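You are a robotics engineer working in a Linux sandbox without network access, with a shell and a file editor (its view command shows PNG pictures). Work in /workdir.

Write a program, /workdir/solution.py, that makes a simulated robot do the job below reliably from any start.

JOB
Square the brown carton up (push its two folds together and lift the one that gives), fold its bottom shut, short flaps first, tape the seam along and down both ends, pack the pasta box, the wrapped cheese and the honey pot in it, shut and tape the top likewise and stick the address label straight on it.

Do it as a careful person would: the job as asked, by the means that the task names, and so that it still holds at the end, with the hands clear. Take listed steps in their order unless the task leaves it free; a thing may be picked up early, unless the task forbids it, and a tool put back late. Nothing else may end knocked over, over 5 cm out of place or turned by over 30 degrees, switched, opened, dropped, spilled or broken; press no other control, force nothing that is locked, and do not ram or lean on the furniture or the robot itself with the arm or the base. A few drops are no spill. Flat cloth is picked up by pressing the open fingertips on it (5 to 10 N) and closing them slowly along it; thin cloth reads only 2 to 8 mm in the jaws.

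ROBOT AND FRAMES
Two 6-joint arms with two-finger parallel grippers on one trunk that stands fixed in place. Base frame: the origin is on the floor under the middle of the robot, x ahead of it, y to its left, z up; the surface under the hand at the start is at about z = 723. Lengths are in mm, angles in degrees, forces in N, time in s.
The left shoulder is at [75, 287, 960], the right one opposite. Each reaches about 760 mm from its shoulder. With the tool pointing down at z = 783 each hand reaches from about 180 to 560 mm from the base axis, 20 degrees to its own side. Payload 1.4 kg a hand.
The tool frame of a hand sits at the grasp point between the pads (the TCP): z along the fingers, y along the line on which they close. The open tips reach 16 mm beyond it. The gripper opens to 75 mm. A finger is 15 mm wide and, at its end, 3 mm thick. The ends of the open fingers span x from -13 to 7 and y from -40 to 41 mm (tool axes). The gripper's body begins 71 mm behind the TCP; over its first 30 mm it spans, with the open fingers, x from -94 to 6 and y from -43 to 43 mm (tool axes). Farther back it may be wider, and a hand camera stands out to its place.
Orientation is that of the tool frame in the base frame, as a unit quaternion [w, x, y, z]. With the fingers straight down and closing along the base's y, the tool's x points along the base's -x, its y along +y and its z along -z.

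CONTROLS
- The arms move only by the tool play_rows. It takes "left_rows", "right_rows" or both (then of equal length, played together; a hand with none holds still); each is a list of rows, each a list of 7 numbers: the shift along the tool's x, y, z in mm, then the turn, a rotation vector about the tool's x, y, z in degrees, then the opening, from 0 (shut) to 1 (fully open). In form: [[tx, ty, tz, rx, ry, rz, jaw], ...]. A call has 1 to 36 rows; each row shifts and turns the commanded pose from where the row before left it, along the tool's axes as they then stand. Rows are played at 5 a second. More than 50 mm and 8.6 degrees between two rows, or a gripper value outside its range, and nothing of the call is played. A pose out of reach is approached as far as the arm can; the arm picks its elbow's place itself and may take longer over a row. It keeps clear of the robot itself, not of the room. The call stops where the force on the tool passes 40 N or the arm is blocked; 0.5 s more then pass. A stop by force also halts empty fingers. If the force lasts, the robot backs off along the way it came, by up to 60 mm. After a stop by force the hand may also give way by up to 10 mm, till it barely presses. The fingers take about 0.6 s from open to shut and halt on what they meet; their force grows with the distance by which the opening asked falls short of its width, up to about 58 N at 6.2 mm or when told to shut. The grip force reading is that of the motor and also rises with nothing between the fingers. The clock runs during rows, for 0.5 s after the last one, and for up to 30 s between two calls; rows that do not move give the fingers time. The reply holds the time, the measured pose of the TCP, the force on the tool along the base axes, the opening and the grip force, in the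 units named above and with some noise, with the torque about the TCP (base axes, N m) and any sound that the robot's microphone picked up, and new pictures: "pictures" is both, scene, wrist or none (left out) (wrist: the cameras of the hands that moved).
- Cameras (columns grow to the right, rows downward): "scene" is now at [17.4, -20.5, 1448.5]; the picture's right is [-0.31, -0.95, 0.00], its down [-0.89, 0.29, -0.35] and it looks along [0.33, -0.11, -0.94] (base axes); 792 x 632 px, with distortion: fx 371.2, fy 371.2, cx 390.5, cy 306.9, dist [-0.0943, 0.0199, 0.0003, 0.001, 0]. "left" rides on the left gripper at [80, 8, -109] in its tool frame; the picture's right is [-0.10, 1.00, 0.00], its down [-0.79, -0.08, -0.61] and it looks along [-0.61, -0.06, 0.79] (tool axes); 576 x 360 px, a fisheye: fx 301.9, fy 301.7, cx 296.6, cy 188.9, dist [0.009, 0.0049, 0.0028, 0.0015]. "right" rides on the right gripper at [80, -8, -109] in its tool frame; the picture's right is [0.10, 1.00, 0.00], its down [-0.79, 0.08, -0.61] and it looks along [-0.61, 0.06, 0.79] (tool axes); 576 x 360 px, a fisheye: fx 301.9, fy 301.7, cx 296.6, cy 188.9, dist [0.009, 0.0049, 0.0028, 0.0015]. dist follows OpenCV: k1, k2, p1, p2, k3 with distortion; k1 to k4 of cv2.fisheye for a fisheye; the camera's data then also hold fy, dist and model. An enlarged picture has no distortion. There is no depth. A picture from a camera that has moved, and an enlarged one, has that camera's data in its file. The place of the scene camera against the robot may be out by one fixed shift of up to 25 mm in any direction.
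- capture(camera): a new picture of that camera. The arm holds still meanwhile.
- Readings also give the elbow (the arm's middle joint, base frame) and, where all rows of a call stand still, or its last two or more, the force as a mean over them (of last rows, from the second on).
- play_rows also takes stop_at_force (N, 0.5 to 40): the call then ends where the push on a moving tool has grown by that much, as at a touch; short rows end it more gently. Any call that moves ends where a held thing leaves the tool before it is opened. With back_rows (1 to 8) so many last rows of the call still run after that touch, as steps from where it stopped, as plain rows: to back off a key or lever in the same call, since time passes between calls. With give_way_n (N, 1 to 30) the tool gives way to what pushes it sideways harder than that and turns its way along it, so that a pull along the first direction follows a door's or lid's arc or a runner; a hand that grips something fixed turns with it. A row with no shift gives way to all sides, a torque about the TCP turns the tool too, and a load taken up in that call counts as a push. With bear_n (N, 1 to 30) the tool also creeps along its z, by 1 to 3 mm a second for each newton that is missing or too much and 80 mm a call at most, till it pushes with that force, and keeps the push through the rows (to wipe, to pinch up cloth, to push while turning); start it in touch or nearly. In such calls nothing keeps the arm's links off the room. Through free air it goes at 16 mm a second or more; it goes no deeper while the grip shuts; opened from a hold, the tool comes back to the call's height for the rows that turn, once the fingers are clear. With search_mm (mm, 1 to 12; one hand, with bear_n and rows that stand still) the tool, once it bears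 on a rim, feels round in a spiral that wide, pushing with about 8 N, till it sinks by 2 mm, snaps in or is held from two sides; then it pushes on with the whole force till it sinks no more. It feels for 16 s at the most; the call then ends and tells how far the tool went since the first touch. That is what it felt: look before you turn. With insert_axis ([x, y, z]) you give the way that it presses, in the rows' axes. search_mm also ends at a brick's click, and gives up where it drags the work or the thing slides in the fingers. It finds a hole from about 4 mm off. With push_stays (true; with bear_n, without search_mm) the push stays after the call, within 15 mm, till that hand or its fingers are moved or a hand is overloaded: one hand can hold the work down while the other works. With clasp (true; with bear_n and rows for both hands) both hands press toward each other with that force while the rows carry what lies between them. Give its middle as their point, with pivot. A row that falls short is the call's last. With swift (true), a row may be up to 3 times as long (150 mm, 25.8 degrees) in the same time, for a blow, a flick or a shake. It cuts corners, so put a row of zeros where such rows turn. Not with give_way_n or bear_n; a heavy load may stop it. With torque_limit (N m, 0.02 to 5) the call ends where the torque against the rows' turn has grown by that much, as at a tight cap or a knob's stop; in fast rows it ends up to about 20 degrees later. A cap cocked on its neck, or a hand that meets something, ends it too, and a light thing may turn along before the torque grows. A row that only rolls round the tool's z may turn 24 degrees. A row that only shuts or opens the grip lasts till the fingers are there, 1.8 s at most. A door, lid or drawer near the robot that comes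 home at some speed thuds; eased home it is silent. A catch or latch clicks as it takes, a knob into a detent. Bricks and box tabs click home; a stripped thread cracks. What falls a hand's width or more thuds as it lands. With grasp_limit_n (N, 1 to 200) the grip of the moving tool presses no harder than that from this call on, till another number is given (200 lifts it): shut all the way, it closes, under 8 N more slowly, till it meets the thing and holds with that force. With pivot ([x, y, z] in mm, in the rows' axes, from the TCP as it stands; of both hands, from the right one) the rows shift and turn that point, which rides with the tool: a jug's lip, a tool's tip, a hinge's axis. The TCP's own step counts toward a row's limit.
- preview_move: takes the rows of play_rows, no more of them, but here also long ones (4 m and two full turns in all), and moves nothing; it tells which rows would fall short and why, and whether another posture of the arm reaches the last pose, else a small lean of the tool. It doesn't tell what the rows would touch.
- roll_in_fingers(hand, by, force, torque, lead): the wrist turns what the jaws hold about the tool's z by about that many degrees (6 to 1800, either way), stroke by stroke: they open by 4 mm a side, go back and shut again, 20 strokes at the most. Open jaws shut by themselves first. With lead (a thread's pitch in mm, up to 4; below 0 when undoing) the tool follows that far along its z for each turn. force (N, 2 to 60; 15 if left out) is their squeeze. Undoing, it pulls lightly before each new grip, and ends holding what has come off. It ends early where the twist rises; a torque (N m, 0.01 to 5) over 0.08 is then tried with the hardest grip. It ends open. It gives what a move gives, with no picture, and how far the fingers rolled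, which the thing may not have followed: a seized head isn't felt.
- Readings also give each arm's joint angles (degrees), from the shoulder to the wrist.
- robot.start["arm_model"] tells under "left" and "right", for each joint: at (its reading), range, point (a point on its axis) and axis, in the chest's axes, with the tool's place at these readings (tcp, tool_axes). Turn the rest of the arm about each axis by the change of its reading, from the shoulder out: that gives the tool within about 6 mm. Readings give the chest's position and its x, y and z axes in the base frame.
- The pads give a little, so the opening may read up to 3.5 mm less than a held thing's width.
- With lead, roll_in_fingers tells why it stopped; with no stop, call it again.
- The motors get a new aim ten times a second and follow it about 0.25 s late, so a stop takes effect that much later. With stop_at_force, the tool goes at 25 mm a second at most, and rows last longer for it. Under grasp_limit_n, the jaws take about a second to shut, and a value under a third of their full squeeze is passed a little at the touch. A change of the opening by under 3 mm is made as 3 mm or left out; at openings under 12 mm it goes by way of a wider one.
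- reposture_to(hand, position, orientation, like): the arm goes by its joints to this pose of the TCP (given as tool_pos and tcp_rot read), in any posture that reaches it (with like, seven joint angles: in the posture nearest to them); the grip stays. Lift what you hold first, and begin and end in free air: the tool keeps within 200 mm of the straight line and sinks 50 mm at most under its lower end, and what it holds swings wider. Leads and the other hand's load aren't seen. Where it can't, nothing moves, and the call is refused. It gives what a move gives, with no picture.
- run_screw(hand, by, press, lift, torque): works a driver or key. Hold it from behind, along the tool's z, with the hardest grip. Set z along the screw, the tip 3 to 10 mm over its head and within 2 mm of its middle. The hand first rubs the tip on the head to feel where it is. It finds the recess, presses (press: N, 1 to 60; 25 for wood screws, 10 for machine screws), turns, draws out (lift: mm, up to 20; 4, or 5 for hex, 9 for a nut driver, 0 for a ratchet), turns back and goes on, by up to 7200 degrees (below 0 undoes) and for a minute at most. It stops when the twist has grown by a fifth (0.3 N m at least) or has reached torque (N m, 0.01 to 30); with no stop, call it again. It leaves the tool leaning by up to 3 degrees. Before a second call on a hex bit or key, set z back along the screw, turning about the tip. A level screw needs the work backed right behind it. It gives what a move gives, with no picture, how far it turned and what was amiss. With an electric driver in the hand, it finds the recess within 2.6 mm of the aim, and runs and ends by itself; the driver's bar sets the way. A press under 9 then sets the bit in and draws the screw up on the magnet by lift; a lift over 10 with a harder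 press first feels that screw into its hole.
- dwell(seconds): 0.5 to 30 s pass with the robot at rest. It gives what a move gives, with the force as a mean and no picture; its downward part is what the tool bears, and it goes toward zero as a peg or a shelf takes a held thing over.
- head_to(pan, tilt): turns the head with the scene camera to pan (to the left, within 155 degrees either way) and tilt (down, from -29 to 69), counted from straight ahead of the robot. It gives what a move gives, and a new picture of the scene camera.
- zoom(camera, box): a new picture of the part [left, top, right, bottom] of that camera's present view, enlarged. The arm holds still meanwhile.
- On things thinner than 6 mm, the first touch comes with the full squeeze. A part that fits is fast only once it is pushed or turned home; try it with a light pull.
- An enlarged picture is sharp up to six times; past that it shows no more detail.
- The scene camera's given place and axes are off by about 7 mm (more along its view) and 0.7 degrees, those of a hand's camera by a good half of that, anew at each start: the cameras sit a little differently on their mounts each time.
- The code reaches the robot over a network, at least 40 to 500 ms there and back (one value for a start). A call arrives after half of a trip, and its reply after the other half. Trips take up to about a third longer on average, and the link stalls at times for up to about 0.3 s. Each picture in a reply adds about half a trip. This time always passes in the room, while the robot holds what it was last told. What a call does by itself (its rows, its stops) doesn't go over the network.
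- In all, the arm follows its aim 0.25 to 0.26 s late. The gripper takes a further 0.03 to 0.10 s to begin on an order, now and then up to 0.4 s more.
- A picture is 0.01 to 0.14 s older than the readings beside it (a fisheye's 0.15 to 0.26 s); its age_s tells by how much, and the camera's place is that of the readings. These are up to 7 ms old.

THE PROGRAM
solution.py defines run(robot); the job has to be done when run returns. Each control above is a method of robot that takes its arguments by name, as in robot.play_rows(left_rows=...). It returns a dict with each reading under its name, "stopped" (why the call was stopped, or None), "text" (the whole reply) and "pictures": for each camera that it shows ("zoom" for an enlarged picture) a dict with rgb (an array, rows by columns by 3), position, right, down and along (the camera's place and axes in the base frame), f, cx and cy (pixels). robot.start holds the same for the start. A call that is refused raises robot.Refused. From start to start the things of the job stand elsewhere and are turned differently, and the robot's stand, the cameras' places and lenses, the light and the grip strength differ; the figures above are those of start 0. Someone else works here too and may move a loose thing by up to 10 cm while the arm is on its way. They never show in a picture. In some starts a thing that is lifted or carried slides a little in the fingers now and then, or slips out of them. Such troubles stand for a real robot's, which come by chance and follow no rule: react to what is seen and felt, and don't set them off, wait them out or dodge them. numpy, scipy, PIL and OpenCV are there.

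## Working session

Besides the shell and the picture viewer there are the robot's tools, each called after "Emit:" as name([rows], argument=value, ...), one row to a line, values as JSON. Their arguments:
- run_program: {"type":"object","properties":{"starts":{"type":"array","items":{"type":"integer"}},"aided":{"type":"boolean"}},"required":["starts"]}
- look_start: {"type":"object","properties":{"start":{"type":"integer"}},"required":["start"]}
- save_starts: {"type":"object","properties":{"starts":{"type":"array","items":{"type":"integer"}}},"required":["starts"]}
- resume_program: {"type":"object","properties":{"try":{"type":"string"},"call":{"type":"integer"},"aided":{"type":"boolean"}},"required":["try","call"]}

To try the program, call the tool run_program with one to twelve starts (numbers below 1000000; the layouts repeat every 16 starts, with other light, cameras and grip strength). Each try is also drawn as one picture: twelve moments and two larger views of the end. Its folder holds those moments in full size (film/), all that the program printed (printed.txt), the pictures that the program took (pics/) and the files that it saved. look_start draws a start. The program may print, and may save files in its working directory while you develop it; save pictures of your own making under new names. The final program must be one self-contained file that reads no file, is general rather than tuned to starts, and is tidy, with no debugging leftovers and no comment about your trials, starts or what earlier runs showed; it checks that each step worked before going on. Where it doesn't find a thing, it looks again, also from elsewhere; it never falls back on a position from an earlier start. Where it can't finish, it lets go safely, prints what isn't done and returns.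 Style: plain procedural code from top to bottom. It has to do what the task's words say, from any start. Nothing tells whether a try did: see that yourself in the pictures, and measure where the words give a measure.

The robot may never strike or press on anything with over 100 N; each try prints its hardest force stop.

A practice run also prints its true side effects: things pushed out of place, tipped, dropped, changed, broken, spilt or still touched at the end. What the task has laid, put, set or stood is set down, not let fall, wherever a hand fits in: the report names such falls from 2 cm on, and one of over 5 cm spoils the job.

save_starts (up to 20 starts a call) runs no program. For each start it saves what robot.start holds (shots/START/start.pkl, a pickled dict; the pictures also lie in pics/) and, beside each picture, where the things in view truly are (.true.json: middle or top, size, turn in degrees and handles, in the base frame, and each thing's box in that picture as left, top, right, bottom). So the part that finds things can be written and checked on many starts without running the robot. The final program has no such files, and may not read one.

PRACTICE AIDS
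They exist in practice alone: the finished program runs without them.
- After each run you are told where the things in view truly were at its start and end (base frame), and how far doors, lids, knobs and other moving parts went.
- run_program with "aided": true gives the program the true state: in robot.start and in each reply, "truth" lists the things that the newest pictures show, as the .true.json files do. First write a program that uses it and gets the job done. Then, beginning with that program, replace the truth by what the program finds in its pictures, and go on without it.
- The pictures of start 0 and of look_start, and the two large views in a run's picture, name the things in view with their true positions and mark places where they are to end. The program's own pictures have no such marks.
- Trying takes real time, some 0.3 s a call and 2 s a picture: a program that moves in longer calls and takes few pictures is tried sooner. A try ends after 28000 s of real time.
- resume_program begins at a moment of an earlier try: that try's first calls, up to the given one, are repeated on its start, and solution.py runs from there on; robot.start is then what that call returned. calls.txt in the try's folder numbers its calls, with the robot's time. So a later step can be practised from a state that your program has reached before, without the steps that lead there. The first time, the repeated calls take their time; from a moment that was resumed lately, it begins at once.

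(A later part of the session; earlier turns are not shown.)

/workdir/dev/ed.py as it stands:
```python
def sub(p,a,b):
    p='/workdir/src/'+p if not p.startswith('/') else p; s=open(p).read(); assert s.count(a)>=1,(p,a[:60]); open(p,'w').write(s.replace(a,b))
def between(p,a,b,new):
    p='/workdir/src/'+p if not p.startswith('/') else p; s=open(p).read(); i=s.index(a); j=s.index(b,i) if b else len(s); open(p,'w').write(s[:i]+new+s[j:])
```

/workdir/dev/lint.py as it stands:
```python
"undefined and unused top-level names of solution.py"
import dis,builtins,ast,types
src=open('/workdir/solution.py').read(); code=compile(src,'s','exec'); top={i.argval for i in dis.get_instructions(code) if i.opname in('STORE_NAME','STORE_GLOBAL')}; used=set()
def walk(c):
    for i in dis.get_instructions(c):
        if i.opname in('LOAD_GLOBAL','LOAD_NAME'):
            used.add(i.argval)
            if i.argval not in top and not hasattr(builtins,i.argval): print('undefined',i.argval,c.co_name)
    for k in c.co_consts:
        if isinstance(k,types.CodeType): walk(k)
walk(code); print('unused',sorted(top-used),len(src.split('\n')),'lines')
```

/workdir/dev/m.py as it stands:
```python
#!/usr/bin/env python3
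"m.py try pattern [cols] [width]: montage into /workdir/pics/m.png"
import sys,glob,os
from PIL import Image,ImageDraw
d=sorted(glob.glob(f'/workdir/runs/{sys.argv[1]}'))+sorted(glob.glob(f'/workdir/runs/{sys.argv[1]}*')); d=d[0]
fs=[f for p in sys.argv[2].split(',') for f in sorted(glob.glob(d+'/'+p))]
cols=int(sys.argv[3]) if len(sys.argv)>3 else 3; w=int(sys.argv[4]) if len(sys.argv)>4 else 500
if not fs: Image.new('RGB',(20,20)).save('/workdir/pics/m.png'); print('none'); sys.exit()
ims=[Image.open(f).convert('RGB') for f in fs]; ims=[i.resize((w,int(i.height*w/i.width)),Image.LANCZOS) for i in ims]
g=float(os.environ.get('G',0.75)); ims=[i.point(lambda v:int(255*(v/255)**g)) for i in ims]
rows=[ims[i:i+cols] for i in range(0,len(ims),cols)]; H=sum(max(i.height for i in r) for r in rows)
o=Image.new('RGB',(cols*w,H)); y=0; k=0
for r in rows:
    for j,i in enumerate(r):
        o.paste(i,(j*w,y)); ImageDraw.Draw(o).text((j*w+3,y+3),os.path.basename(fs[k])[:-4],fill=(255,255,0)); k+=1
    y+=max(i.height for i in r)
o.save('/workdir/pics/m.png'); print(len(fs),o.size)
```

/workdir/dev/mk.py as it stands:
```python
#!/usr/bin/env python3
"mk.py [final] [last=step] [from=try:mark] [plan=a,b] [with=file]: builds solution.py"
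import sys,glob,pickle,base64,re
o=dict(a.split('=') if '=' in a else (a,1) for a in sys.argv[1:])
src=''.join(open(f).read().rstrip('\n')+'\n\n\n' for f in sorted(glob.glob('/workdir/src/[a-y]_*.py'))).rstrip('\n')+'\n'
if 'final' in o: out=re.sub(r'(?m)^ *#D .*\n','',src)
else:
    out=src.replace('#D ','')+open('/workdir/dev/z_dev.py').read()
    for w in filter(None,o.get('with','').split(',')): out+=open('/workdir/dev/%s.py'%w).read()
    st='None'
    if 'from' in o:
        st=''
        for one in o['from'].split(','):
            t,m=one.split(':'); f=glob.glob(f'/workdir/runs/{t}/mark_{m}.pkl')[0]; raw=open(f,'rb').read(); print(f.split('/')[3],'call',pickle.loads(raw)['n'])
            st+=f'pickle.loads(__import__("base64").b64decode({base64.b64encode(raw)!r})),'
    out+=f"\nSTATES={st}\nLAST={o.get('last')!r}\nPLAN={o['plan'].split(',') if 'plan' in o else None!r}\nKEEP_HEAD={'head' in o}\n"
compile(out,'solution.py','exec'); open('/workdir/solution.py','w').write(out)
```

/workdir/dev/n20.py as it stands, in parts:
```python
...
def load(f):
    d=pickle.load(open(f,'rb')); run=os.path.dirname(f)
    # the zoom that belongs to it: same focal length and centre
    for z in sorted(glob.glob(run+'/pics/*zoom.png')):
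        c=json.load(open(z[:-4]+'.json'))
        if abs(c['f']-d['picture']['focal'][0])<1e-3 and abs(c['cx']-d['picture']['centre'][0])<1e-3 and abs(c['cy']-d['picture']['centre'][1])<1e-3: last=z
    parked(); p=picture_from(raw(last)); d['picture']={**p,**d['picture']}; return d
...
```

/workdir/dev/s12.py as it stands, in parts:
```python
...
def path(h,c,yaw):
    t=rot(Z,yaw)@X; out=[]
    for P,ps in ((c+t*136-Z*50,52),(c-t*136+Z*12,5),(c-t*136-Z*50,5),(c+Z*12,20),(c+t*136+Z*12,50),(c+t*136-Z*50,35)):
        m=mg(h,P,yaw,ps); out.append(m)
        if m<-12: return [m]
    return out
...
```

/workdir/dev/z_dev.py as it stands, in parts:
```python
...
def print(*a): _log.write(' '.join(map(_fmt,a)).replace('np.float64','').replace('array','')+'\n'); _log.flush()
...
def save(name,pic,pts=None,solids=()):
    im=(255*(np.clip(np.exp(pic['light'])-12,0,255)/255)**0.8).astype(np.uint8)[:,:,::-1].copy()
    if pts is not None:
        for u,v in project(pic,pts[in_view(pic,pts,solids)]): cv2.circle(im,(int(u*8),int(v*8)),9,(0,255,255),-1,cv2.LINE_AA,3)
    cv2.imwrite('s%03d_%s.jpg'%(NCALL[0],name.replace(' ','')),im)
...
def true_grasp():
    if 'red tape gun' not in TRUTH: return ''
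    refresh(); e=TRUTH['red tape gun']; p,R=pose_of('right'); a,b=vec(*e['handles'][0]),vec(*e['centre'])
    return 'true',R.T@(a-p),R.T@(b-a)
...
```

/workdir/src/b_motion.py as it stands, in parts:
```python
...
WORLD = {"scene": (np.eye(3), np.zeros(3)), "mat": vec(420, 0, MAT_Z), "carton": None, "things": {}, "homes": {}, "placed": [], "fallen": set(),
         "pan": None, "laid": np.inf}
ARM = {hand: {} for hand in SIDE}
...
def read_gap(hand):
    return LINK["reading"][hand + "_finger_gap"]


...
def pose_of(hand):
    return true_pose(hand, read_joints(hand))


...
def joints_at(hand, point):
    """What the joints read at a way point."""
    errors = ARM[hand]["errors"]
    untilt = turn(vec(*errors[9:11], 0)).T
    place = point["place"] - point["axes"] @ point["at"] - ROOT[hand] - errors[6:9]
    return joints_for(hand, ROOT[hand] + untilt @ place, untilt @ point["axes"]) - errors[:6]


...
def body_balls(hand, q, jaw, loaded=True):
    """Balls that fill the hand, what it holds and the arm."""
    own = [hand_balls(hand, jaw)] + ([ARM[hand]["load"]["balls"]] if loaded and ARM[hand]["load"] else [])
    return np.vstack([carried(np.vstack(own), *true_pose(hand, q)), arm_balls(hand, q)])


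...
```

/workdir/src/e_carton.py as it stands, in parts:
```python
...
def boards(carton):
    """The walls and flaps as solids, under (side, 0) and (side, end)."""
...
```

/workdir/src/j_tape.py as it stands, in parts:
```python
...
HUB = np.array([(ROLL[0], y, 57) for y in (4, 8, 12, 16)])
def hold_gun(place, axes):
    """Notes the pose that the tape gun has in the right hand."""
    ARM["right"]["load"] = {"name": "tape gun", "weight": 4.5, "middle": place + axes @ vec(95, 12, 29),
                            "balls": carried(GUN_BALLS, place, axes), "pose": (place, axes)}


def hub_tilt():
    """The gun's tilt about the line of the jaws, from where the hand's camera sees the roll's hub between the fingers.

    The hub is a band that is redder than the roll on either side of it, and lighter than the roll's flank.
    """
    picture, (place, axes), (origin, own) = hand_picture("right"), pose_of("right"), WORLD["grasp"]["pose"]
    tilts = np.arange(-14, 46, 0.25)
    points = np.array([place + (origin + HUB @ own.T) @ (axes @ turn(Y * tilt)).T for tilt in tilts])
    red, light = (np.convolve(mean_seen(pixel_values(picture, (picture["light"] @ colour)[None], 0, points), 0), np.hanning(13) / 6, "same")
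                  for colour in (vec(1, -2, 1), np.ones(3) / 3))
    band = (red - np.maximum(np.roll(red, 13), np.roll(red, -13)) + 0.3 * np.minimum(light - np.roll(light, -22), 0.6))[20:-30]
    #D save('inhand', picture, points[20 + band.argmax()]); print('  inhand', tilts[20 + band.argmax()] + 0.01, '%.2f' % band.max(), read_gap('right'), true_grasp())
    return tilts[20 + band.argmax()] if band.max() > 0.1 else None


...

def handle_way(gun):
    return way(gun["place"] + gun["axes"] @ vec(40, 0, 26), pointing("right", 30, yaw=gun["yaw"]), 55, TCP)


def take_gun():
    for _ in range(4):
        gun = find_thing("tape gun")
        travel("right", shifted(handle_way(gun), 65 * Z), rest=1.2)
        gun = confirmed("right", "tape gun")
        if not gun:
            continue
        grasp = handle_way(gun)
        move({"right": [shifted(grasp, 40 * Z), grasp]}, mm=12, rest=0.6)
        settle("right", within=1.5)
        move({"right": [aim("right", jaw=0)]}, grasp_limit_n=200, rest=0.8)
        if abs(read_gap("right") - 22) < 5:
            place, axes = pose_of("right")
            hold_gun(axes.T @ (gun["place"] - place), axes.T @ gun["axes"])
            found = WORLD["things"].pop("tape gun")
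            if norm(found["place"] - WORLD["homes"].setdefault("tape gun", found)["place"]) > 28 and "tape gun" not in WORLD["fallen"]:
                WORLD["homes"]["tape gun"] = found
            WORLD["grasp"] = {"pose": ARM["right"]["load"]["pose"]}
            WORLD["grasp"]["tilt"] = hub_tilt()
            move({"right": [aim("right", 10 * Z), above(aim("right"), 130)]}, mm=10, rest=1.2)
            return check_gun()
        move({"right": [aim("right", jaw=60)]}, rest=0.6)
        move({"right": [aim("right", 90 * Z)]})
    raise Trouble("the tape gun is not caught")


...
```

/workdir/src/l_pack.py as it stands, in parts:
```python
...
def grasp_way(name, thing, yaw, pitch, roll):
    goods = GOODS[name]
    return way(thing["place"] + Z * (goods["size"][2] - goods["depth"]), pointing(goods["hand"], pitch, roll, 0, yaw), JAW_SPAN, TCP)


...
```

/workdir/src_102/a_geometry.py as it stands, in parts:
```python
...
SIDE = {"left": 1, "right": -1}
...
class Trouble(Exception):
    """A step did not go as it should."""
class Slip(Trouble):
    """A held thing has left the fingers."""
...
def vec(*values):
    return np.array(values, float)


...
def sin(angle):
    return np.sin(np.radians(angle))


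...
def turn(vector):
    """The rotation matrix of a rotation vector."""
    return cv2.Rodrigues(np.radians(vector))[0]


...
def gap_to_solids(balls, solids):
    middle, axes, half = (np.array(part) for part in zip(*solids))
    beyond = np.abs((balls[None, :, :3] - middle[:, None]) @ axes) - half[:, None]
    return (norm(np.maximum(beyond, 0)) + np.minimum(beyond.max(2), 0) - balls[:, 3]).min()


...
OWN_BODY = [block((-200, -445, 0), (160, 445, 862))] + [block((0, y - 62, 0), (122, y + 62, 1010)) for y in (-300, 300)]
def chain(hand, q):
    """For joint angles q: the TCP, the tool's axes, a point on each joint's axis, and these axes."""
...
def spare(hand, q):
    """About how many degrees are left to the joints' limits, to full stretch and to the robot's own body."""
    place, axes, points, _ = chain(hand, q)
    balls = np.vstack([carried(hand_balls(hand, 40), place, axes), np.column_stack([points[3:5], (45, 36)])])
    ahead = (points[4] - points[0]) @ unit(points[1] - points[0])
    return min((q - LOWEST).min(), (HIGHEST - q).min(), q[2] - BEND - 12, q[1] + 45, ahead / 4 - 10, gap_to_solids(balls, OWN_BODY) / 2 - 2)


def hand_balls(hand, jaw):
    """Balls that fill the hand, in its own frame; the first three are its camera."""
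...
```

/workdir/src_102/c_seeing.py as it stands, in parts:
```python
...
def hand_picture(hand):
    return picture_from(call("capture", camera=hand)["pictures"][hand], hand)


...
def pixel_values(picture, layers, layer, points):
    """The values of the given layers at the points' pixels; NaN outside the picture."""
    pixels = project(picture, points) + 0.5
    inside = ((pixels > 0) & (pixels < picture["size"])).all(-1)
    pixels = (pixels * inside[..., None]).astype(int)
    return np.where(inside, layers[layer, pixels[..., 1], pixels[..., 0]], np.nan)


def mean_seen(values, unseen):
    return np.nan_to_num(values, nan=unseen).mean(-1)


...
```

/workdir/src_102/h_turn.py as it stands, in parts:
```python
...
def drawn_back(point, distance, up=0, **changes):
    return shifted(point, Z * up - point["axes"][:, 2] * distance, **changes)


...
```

View /workdir/pics/m.png

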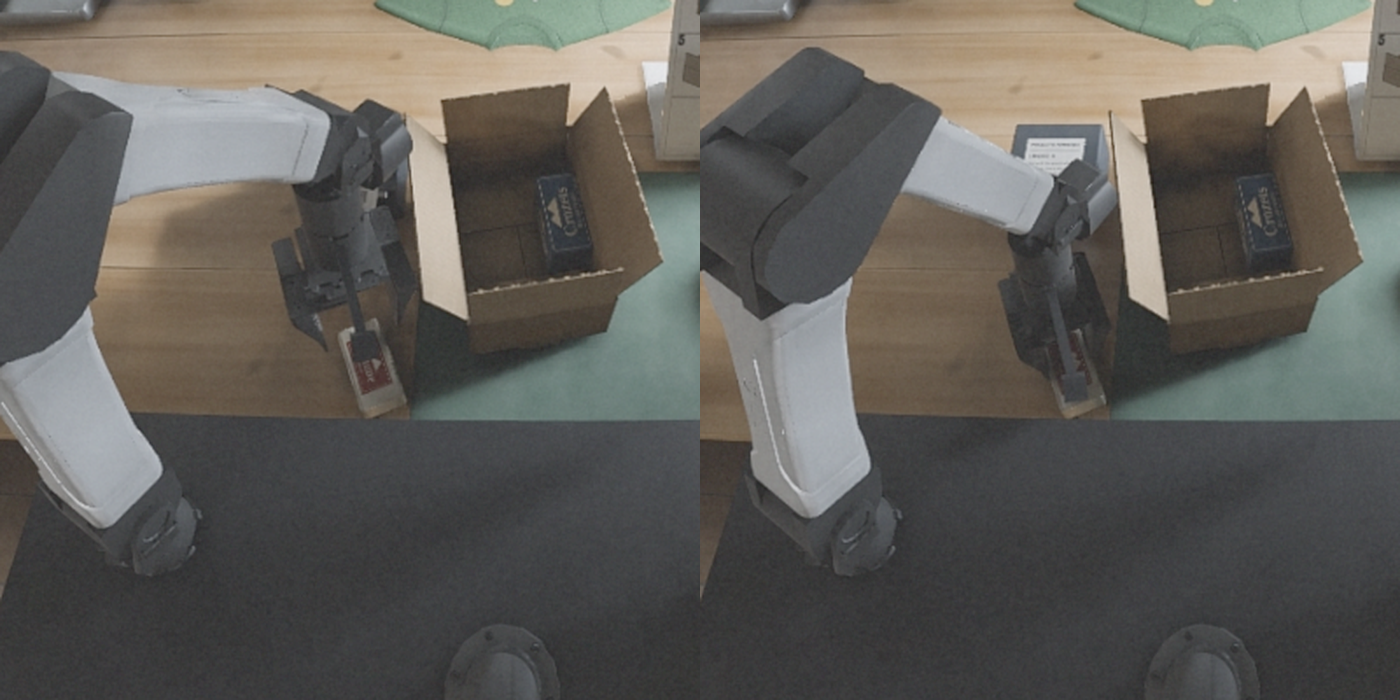

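```bash
cd /workdir && sed -n 1,40p dev/new.py; cat > dev/n56.py <<'E'
import sys; sys.path.insert(0,'dev')
from new import *
import pickle
S=pickle.load(open('runs/104_start32/mark_pack.pkl','rb'))
for h in SIDE: ARM[h].update(S['ARM'][h])
WORLD.update(S['WORLD'])
d=pickle.load(open('runs/104_start32/d766_carton.pkl','rb')); WORLD['carton']=d['found']
ARM['left']['load']=None
thing={'place':vec(248,153,720),'yaw':24}
g=grasp_way('wrapped cheese',thing,24,-5,-8)
for p in (g,drawn_back(g,25,12),drawn_back(g,65,15)):
    q=joints_at('left',p); print(q, 'spare',spare('left',q))
    B=body_balls('left',q,75); n=len(hand_balls('left',75))
    for name,s in boards(WORLD['carton']).items():
        gaps=[gap_to_solids(B[i:i+1],[s]) for i in range(len(B))]
        if min(gaps)<30: print('  ',name,np.argmin(gaps)-n,B[np.argmin(gaps)],min(gaps))
    for s in OWN_BODY:
        gaps=[gap_to_solids(B[i:i+1],[s]) for i in range(len(B))]; print('   body',np.argmin(gaps)-n,B[np.argmin(gaps)],min(gaps))
    print(chain('left',q)[2])
E
python3 dev/n56.py
```

```text
"offline: loads the new sources"
import glob,json,pickle,sys,time,os
for _f in sorted(glob.glob('/workdir/src/[a-y]_*.py')): exec(compile(open(_f).read(),_f,'exec'))
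np.set_printoptions(precision=1,suppress=True,linewidth=220)
def raw(f):
    c=json.load(open(f[:-4]+'.json')); c['rgb']=cv2.imread(f)[:,:,::-1].copy(); return c
def blank():
    for h in SIDE: ARM[h].update(errors=np.zeros(17),trim=np.zeros(6),load=None)
    WORLD['scene']=(np.eye(3),np.zeros(3))
def set_reading(**poses):
    r=LINK['reading']=LINK['reading'] or {}
    for h,(p,R,g) in poses.items():
        x,y,z,w=Rotation.from_matrix(R).as_quat(); r.update({h+'_tool_pos':list(p),h+'_tcp_rot':[w,x,y,z],h+'_finger_gap':g})
def parked(): set_reading(**{h:(vec(330,520*s,1010),pointing(h,10,yaw=35*s),75) for h,s in SIDE.items()})
def rgb_of(pic): return (255*(np.clip(np.exp(pic['light'])-12,0,255)/255)**0.7).astype(np.uint8)
def overlay(pic,pts,solids=(),size=400,pad=30,mark=True):
    seen=in_view(pic,pts,solids); uv=project(pic,pts); ok=uv[seen] if seen.sum()>3 else uv; lo,hi=ok.min(0)-pad,ok.max(0)+pad; c=(lo+hi)/2; s=size/(hi-lo).max()
    im=cv2.warpAffine(rgb_of(pic),np.array([[s,0,size/2-s*c[0]],[0,s,size/2-s*c[1]]]),(size,size),flags=cv2.INTER_AREA)
    for u,v in (uv[seen]-c)*s+size/2:
        if mark: cv2.circle(im,(int(u*8),int(v*8)),8,(255,255,0),-1,cv2.LINE_AA,3)
    return im
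def sheet(ims,cols=4,labels=None):
    for i,l in enumerate(labels or []): cv2.putText(ims[i],str(l),(3,13),0,0.45,(0,255,255))
    ims=list(ims)+[ims[0]*0]*(-len(ims)%cols)
    cv2.imwrite('/workdir/pics/m.png',np.vstack([np.hstack(ims[i:i+cols]) for i in range(0,len(ims),cols)])[:,:,::-1])
MATS={0:(360,-115),1:(410,-65),2:(510,35),3:(510,85),4:(410,-65),5:(410,-15),6:(410,-15),7:(410,-15),8:(510,35),9:(510,85),10:(460,-15),11:(410,85),12:(510,-15),13:(460,-15),14:(410,-15),15:(410,35)}
def layout(st): return pickle.load(open(f'/workdir/runs/06{4+st//8}_start{st}/D.pkl','rb'))['truth']
def true_flat(TR):
    g=lambda k:vec(*TR[k]['pivot']); yaw=heading(g('back top flap')+g('back bottom flap')-g('left top flap')-g('left bottom flap'))+90; v=turn(Z*yaw)@Y
    C=((g('back top flap')+g('back bottom flap'))/2+vec(*TR['back wall']['centre']))/2+v*80; D=((g('left top flap')+g('left bottom flap'))/2+vec(*TR['left wall']['centre']))/2-v*120
    return vec(*((C+D)/2)[:2],MAT_Z),yaw
blank()
NAMES={'pasta box':'pasta box','wrapped cheese':'wrapped cheese','honey pot':'honey pot','tape gun':'red tape gun','label':'address label'}
def true_things(TR):
    o={}
    for n,t in NAMES.items():
        e=TR[t]; P=vec(*(e['handles'][0] if 'gun' in n else e['centre'])[:2],720); yaw=e['yaw']+(90 if n=='label' else 0); A=turn(Z*yaw)
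        o[n]=dict(place=P,axes=A,yaw=yaw,solids=placed(n,P,A)[2],share=0.8,colour=0.8,count=99)
    return o
[ 30.7  27.9 129.1  31.6  90.9  55.4] spare 1.5313741190903265
   (2, 1) 14 [346.3 130.  910.7  38. ] 8.681364637794367
   body -37 [184.4 113.7 881.8  22. ] 9.45147446558429
   body -37 [184.4 113.7 881.8  22. ] 335.2253421051882
   body 0 [  98.4  277.2 1006.7   42. ] -45.33686796576421
[[  60.   300.   960. ]
 [  77.2  289.8  960. ]
 [ 183.4  226.7 1193.3]
 [ 313.3  149.6  991.3]
 [ 303.8  155.2  918.2]
 [ 303.8  155.2  918.2]]
[ 30.6  22.1 126.2  40.3  90.9  55.4] spare 18.536666227060287
   (2, 1) 14 [350.4 128.  947.2  38. ] 25.250511516566284
   body -37 [187.8 111.4 918.5  22. ] 40.953038918372755
   body -37 [187.8 111.4 918.5  22. ] 333.5942771222829
   body 0 [  94.3  279.7 1008.9   42. ] -43.06945915922222
[[  60.   300.   960. ]
 [  77.2  289.8  960. ]
 [ 162.6  239.2 1204.7]
 [ 317.3  147.6 1027.9]
 [ 307.8  153.2  954.7]
 [ 307.8  153.2  954.7]]
[ 30.6  17.1 120.9  50.5  90.9  55.3] spare 37.50963115597988
   (2, 1) -6 [291.   98.2 885.7  14. ] 13.216733446915036
   body -17 [240.9 183.2 827.5   6. ] 74.87883757291775
   body -37 [193.3 107.8 960.9  22. ] 331.06765485835643
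   body 0 [  90.6  281.9 1010.5   42. ] -41.542020637869314
[[  60.   300.   960. ]
 [  77.2  289.8  960. ]
 [ 144.1  250.2 1212.3]
 [ 323.5  144.2 1070.1]
 [ 314.   149.8  997. ]
 [ 314.   149.8  997. ]]
```

```bash
cd /workdir && grep -n -A2 -B2 "nudge" runs/104_start45/log.txt | cut -c1-160; grep -c nudge runs/10[124]_start*/log.txt | grep -v ":0"; grep "saw label\|saw wrapped 1\|saw pasta b 1" runs/104_start45/log.txt | head -3; ls runs/104_start45/s*pasta*
```

```text
119-  saw pasta b 1 [479. 284.] 87 err [ 8. -2.] -1 0.79 0.72 111
120-  grasp pasta box -93.2 0 -16 1.2
121:  nudge (2, 35) 3.4
122-  saw pasta b 0 [477. 284.] 87 err [ 6. -2.] -1 0.75 0.58 111
123-     shift [-1.7  0.   0. ]
124-  saw pasta b 1 [483. 263.] -90 err [ 8. -3.] -1 0.82 0.68 111
125-  grasp pasta box -90.0 0 -16 -0.8
126:  nudge (2, 90) 3.1
127-  saw pasta b 0 [483. 267.] -90 err [8. 1.] -1 0.45 -0.06 13
128-     shift [0.3 3.3 0. ]
129-  saw pasta b 1 [483. 263.] -90 err [ 8. -3.] -1 0.82 0.69 111
130-  grasp pasta box -90.0 0 -16 -0.8
131:  nudge (2, 90) 3.2
132-  saw pasta b 0 [486. 278.] -90 err [11. 12.] -1 0.61 -0.02 10
133-     shift [ 2.9 15.   0. ]
runs/104_start32/log.txt:3
runs/104_start45/log.txt:3
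  saw pasta b 1 [479. 284.] -93 err [ 8. -2.] -1 0.83 0.71 111
  saw wrapped 1 [349. 289.] 22 err [8. 0.] -1 0.56 0.89 82
  saw label 1 [587. 296.] -1 err [ 7. -4.] -1 0.61 0.82 105
runs/104_start45/s353_pastabox.jpg
runs/104_start45/s364_pastabox.jpg
runs/104_start45/s370_pastabox.jpg
runs/104_start45/s380_pastabox.jpg
```

```bash
cd /workdir && sed -n 133,142p runs/104_start45/log.txt | cut -c1-160; python3 dev/m.py 104_start45 "s3[5-8]*pastabox.jpg" 2 700
```

```text
     shift [ 2.9 15.   0. ]
  saw pasta b 1 [491. 347.] -88 err [ 9. -2.] -1 0.83 0.77 111
  grasp pasta box 92.2 0 0 3.6
  saw pasta b 0 [490. 346.] -88 err [ 8. -3.] -1 0.89 0.59 86
     shift [-0.7 -0.3  0. ]
  down [1. 1. 4.]
  grip #390 51.4 [0. 0. 0.] 12.5 | [398.  27. 776.] yaw 13 wall 88 B 94 93 90 90 T 1 -1 -29 -27
  held lifted #393 in hand [-3.  8. 24.] model [ 0.  0. 22.] tilt 1 [ 0. -1. -3.] 51.4 ('true', ([153., 294.,  50.]), 80, 1)
  track 0.79 140 [-2.9  3.   0. ] -1.6 | [401.  26. 776.] 12 [397.  28. 776.] yaw 13
  held aloft #397 in hand [ 3.  5. 20.] model [ 0.  0. 22.] tilt 29 [ 7.  1. -1.] 51.4 ('true', ([ 26., -23., 190.]), 9, 29)
4 (1400, 874)
```

View /workdir/pics/m.png

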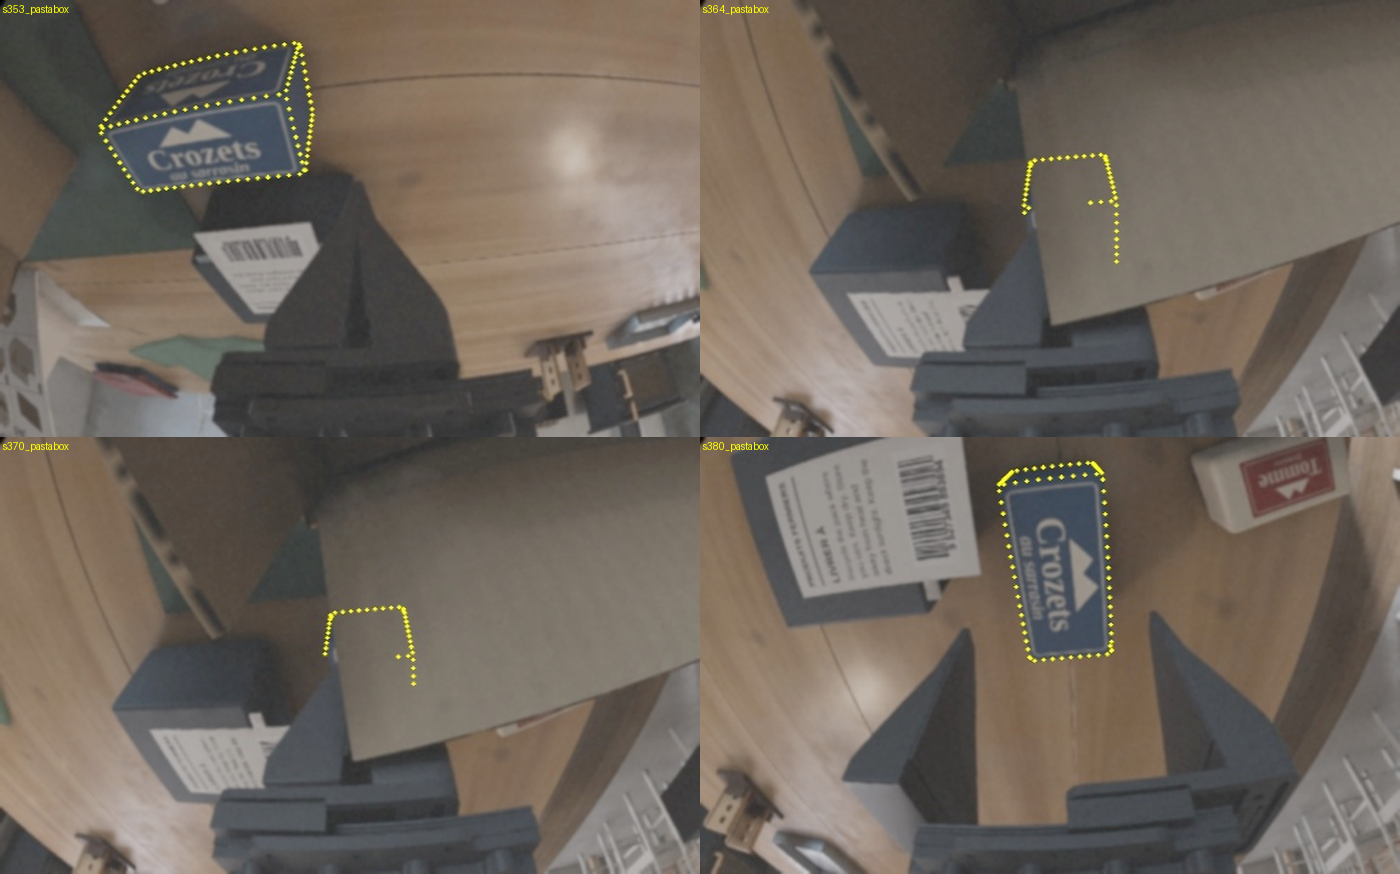

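```bash
cd /workdir && python3 - <<'E'
exec(open('dev/ed.py').read())
between('j_tape.py','def hub_tilt():','def handle_way',
'''def hub_tilt(least, most):
    """The gun's tilt about the line of the jaws, from where the hand's camera sees the roll's hub between the fingers.

    The hub is a band that is redder than the roll on either side of it, and lighter than the roll's flank.
    """
    picture, (place, axes), (origin, own) = hand_picture("right"), pose_of("right"), WORLD["grasp"]["pose"]
    tilts = np.arange(least - 5, most + 7.5, 0.25)
    points = np.array([place + (origin + HUB @ own.T) @ (axes @ turn(Y * tilt)).T for tilt in tilts])
    red, light = (np.convolve(mean_seen(pixel_values(picture, (picture["light"] @ colour)[None], 0, points), 0), np.hanning(13) / 6, "same")
                  for colour in (vec(1, -2, 1), np.ones(3) / 3))
    band = (red - np.maximum(np.roll(red, 13), np.roll(red, -13)) + 0.3 * np.minimum(light - np.roll(light, -22), 0.6))[20:-30]
    #D save('inhand', picture, points[20 + band.argmax()]); print('  inhand', tilts[20 + band.argmax()] + 0.01, '%.2f' % band.max(), read_gap('right'), true_grasp())
    return tilts[20 + band.argmax()] if band.max() > 0.1 else None


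def check_gun():
    """Allows for how the gun has slid in the fingers: it turns nose down at first, and then sinks toward their tips.

    Once the handle has partly left the pads, the jaws close a little more.
    """
    if read_gap("right") < 12:
        raise Slip("the tape gun has slipped out of the fingers")
    grasp = WORLD["grasp"]
    sunk = read_gap("right") < grasp["gap"] - 0.25
    tilt = hub_tilt(grasp["tilt"] - 4, grasp["tilt"] + (36 if sunk else 12))
    slide = 0 if tilt is None else tilt - grasp["tilt"]
    origin, own = (turn(Y * min(slide, 10)) @ part for part in grasp["pose"])
    hold_gun(origin - own[:, 2] * 89 * sin(max(slide - 10, 0)), own)
    if sunk or slide > 10:
        raise Trouble("the tape gun has slid too far in the fingers")


''')
sub('j_tape.py','''            WORLD["grasp"] = {"pose": ARM["right"]["load"]["pose"]}
            WORLD["grasp"]["tilt"] = hub_tilt()
''','''            WORLD["grasp"] = {"pose": ARM["right"]["load"]["pose"], "gap": read_gap("right")}
            WORLD["grasp"]["tilt"] = hub_tilt(-2, 7) or 2
''')
E
sed -n 8,50p src/j_tape.py | head -5; grep -h "inhand" runs/10[24]_start*/log.txt | awk '{print $4}' | sort | uniq -c; grep -n "finger_gap" runs/104_start32/printed.txt | head -2; cat dev/ed.py
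```

```text
def hold_gun(place, axes):
    """Notes the pose that the tape gun has in the right hand."""
    ARM["right"]["load"] = {"name": "tape gun", "weight": 4.5, "middle": place + axes @ vec(95, 12, 29),
                            "balls": carried(GUN_BALLS, place, axes), "pose": (place, axes)}
      1 21.2
      3 21.3
      2 21.4
     56 21.7
    198 21.8
      5 21.9
     17 22.0
def sub(p,a,b):
    p='/workdir/src/'+p if not p.startswith('/') else p; s=open(p).read(); assert s.count(a)>=1,(p,a[:60]); open(p,'w').write(s.replace(a,b))
def between(p,a,b,new):
    p='/workdir/src/'+p if not p.startswith('/') else p; s=open(p).read(); i=s.index(a); j=s.index(b,i) if b else len(s); open(p,'w').write(s[:i]+new+s[j:])
```

```bash
cd /workdir && python3 dev/mk.py && python3 dev/lint.py
```

```text
unused ['SHOTS', '__doc__', 'far_end', 'run'] 2670 lines
```

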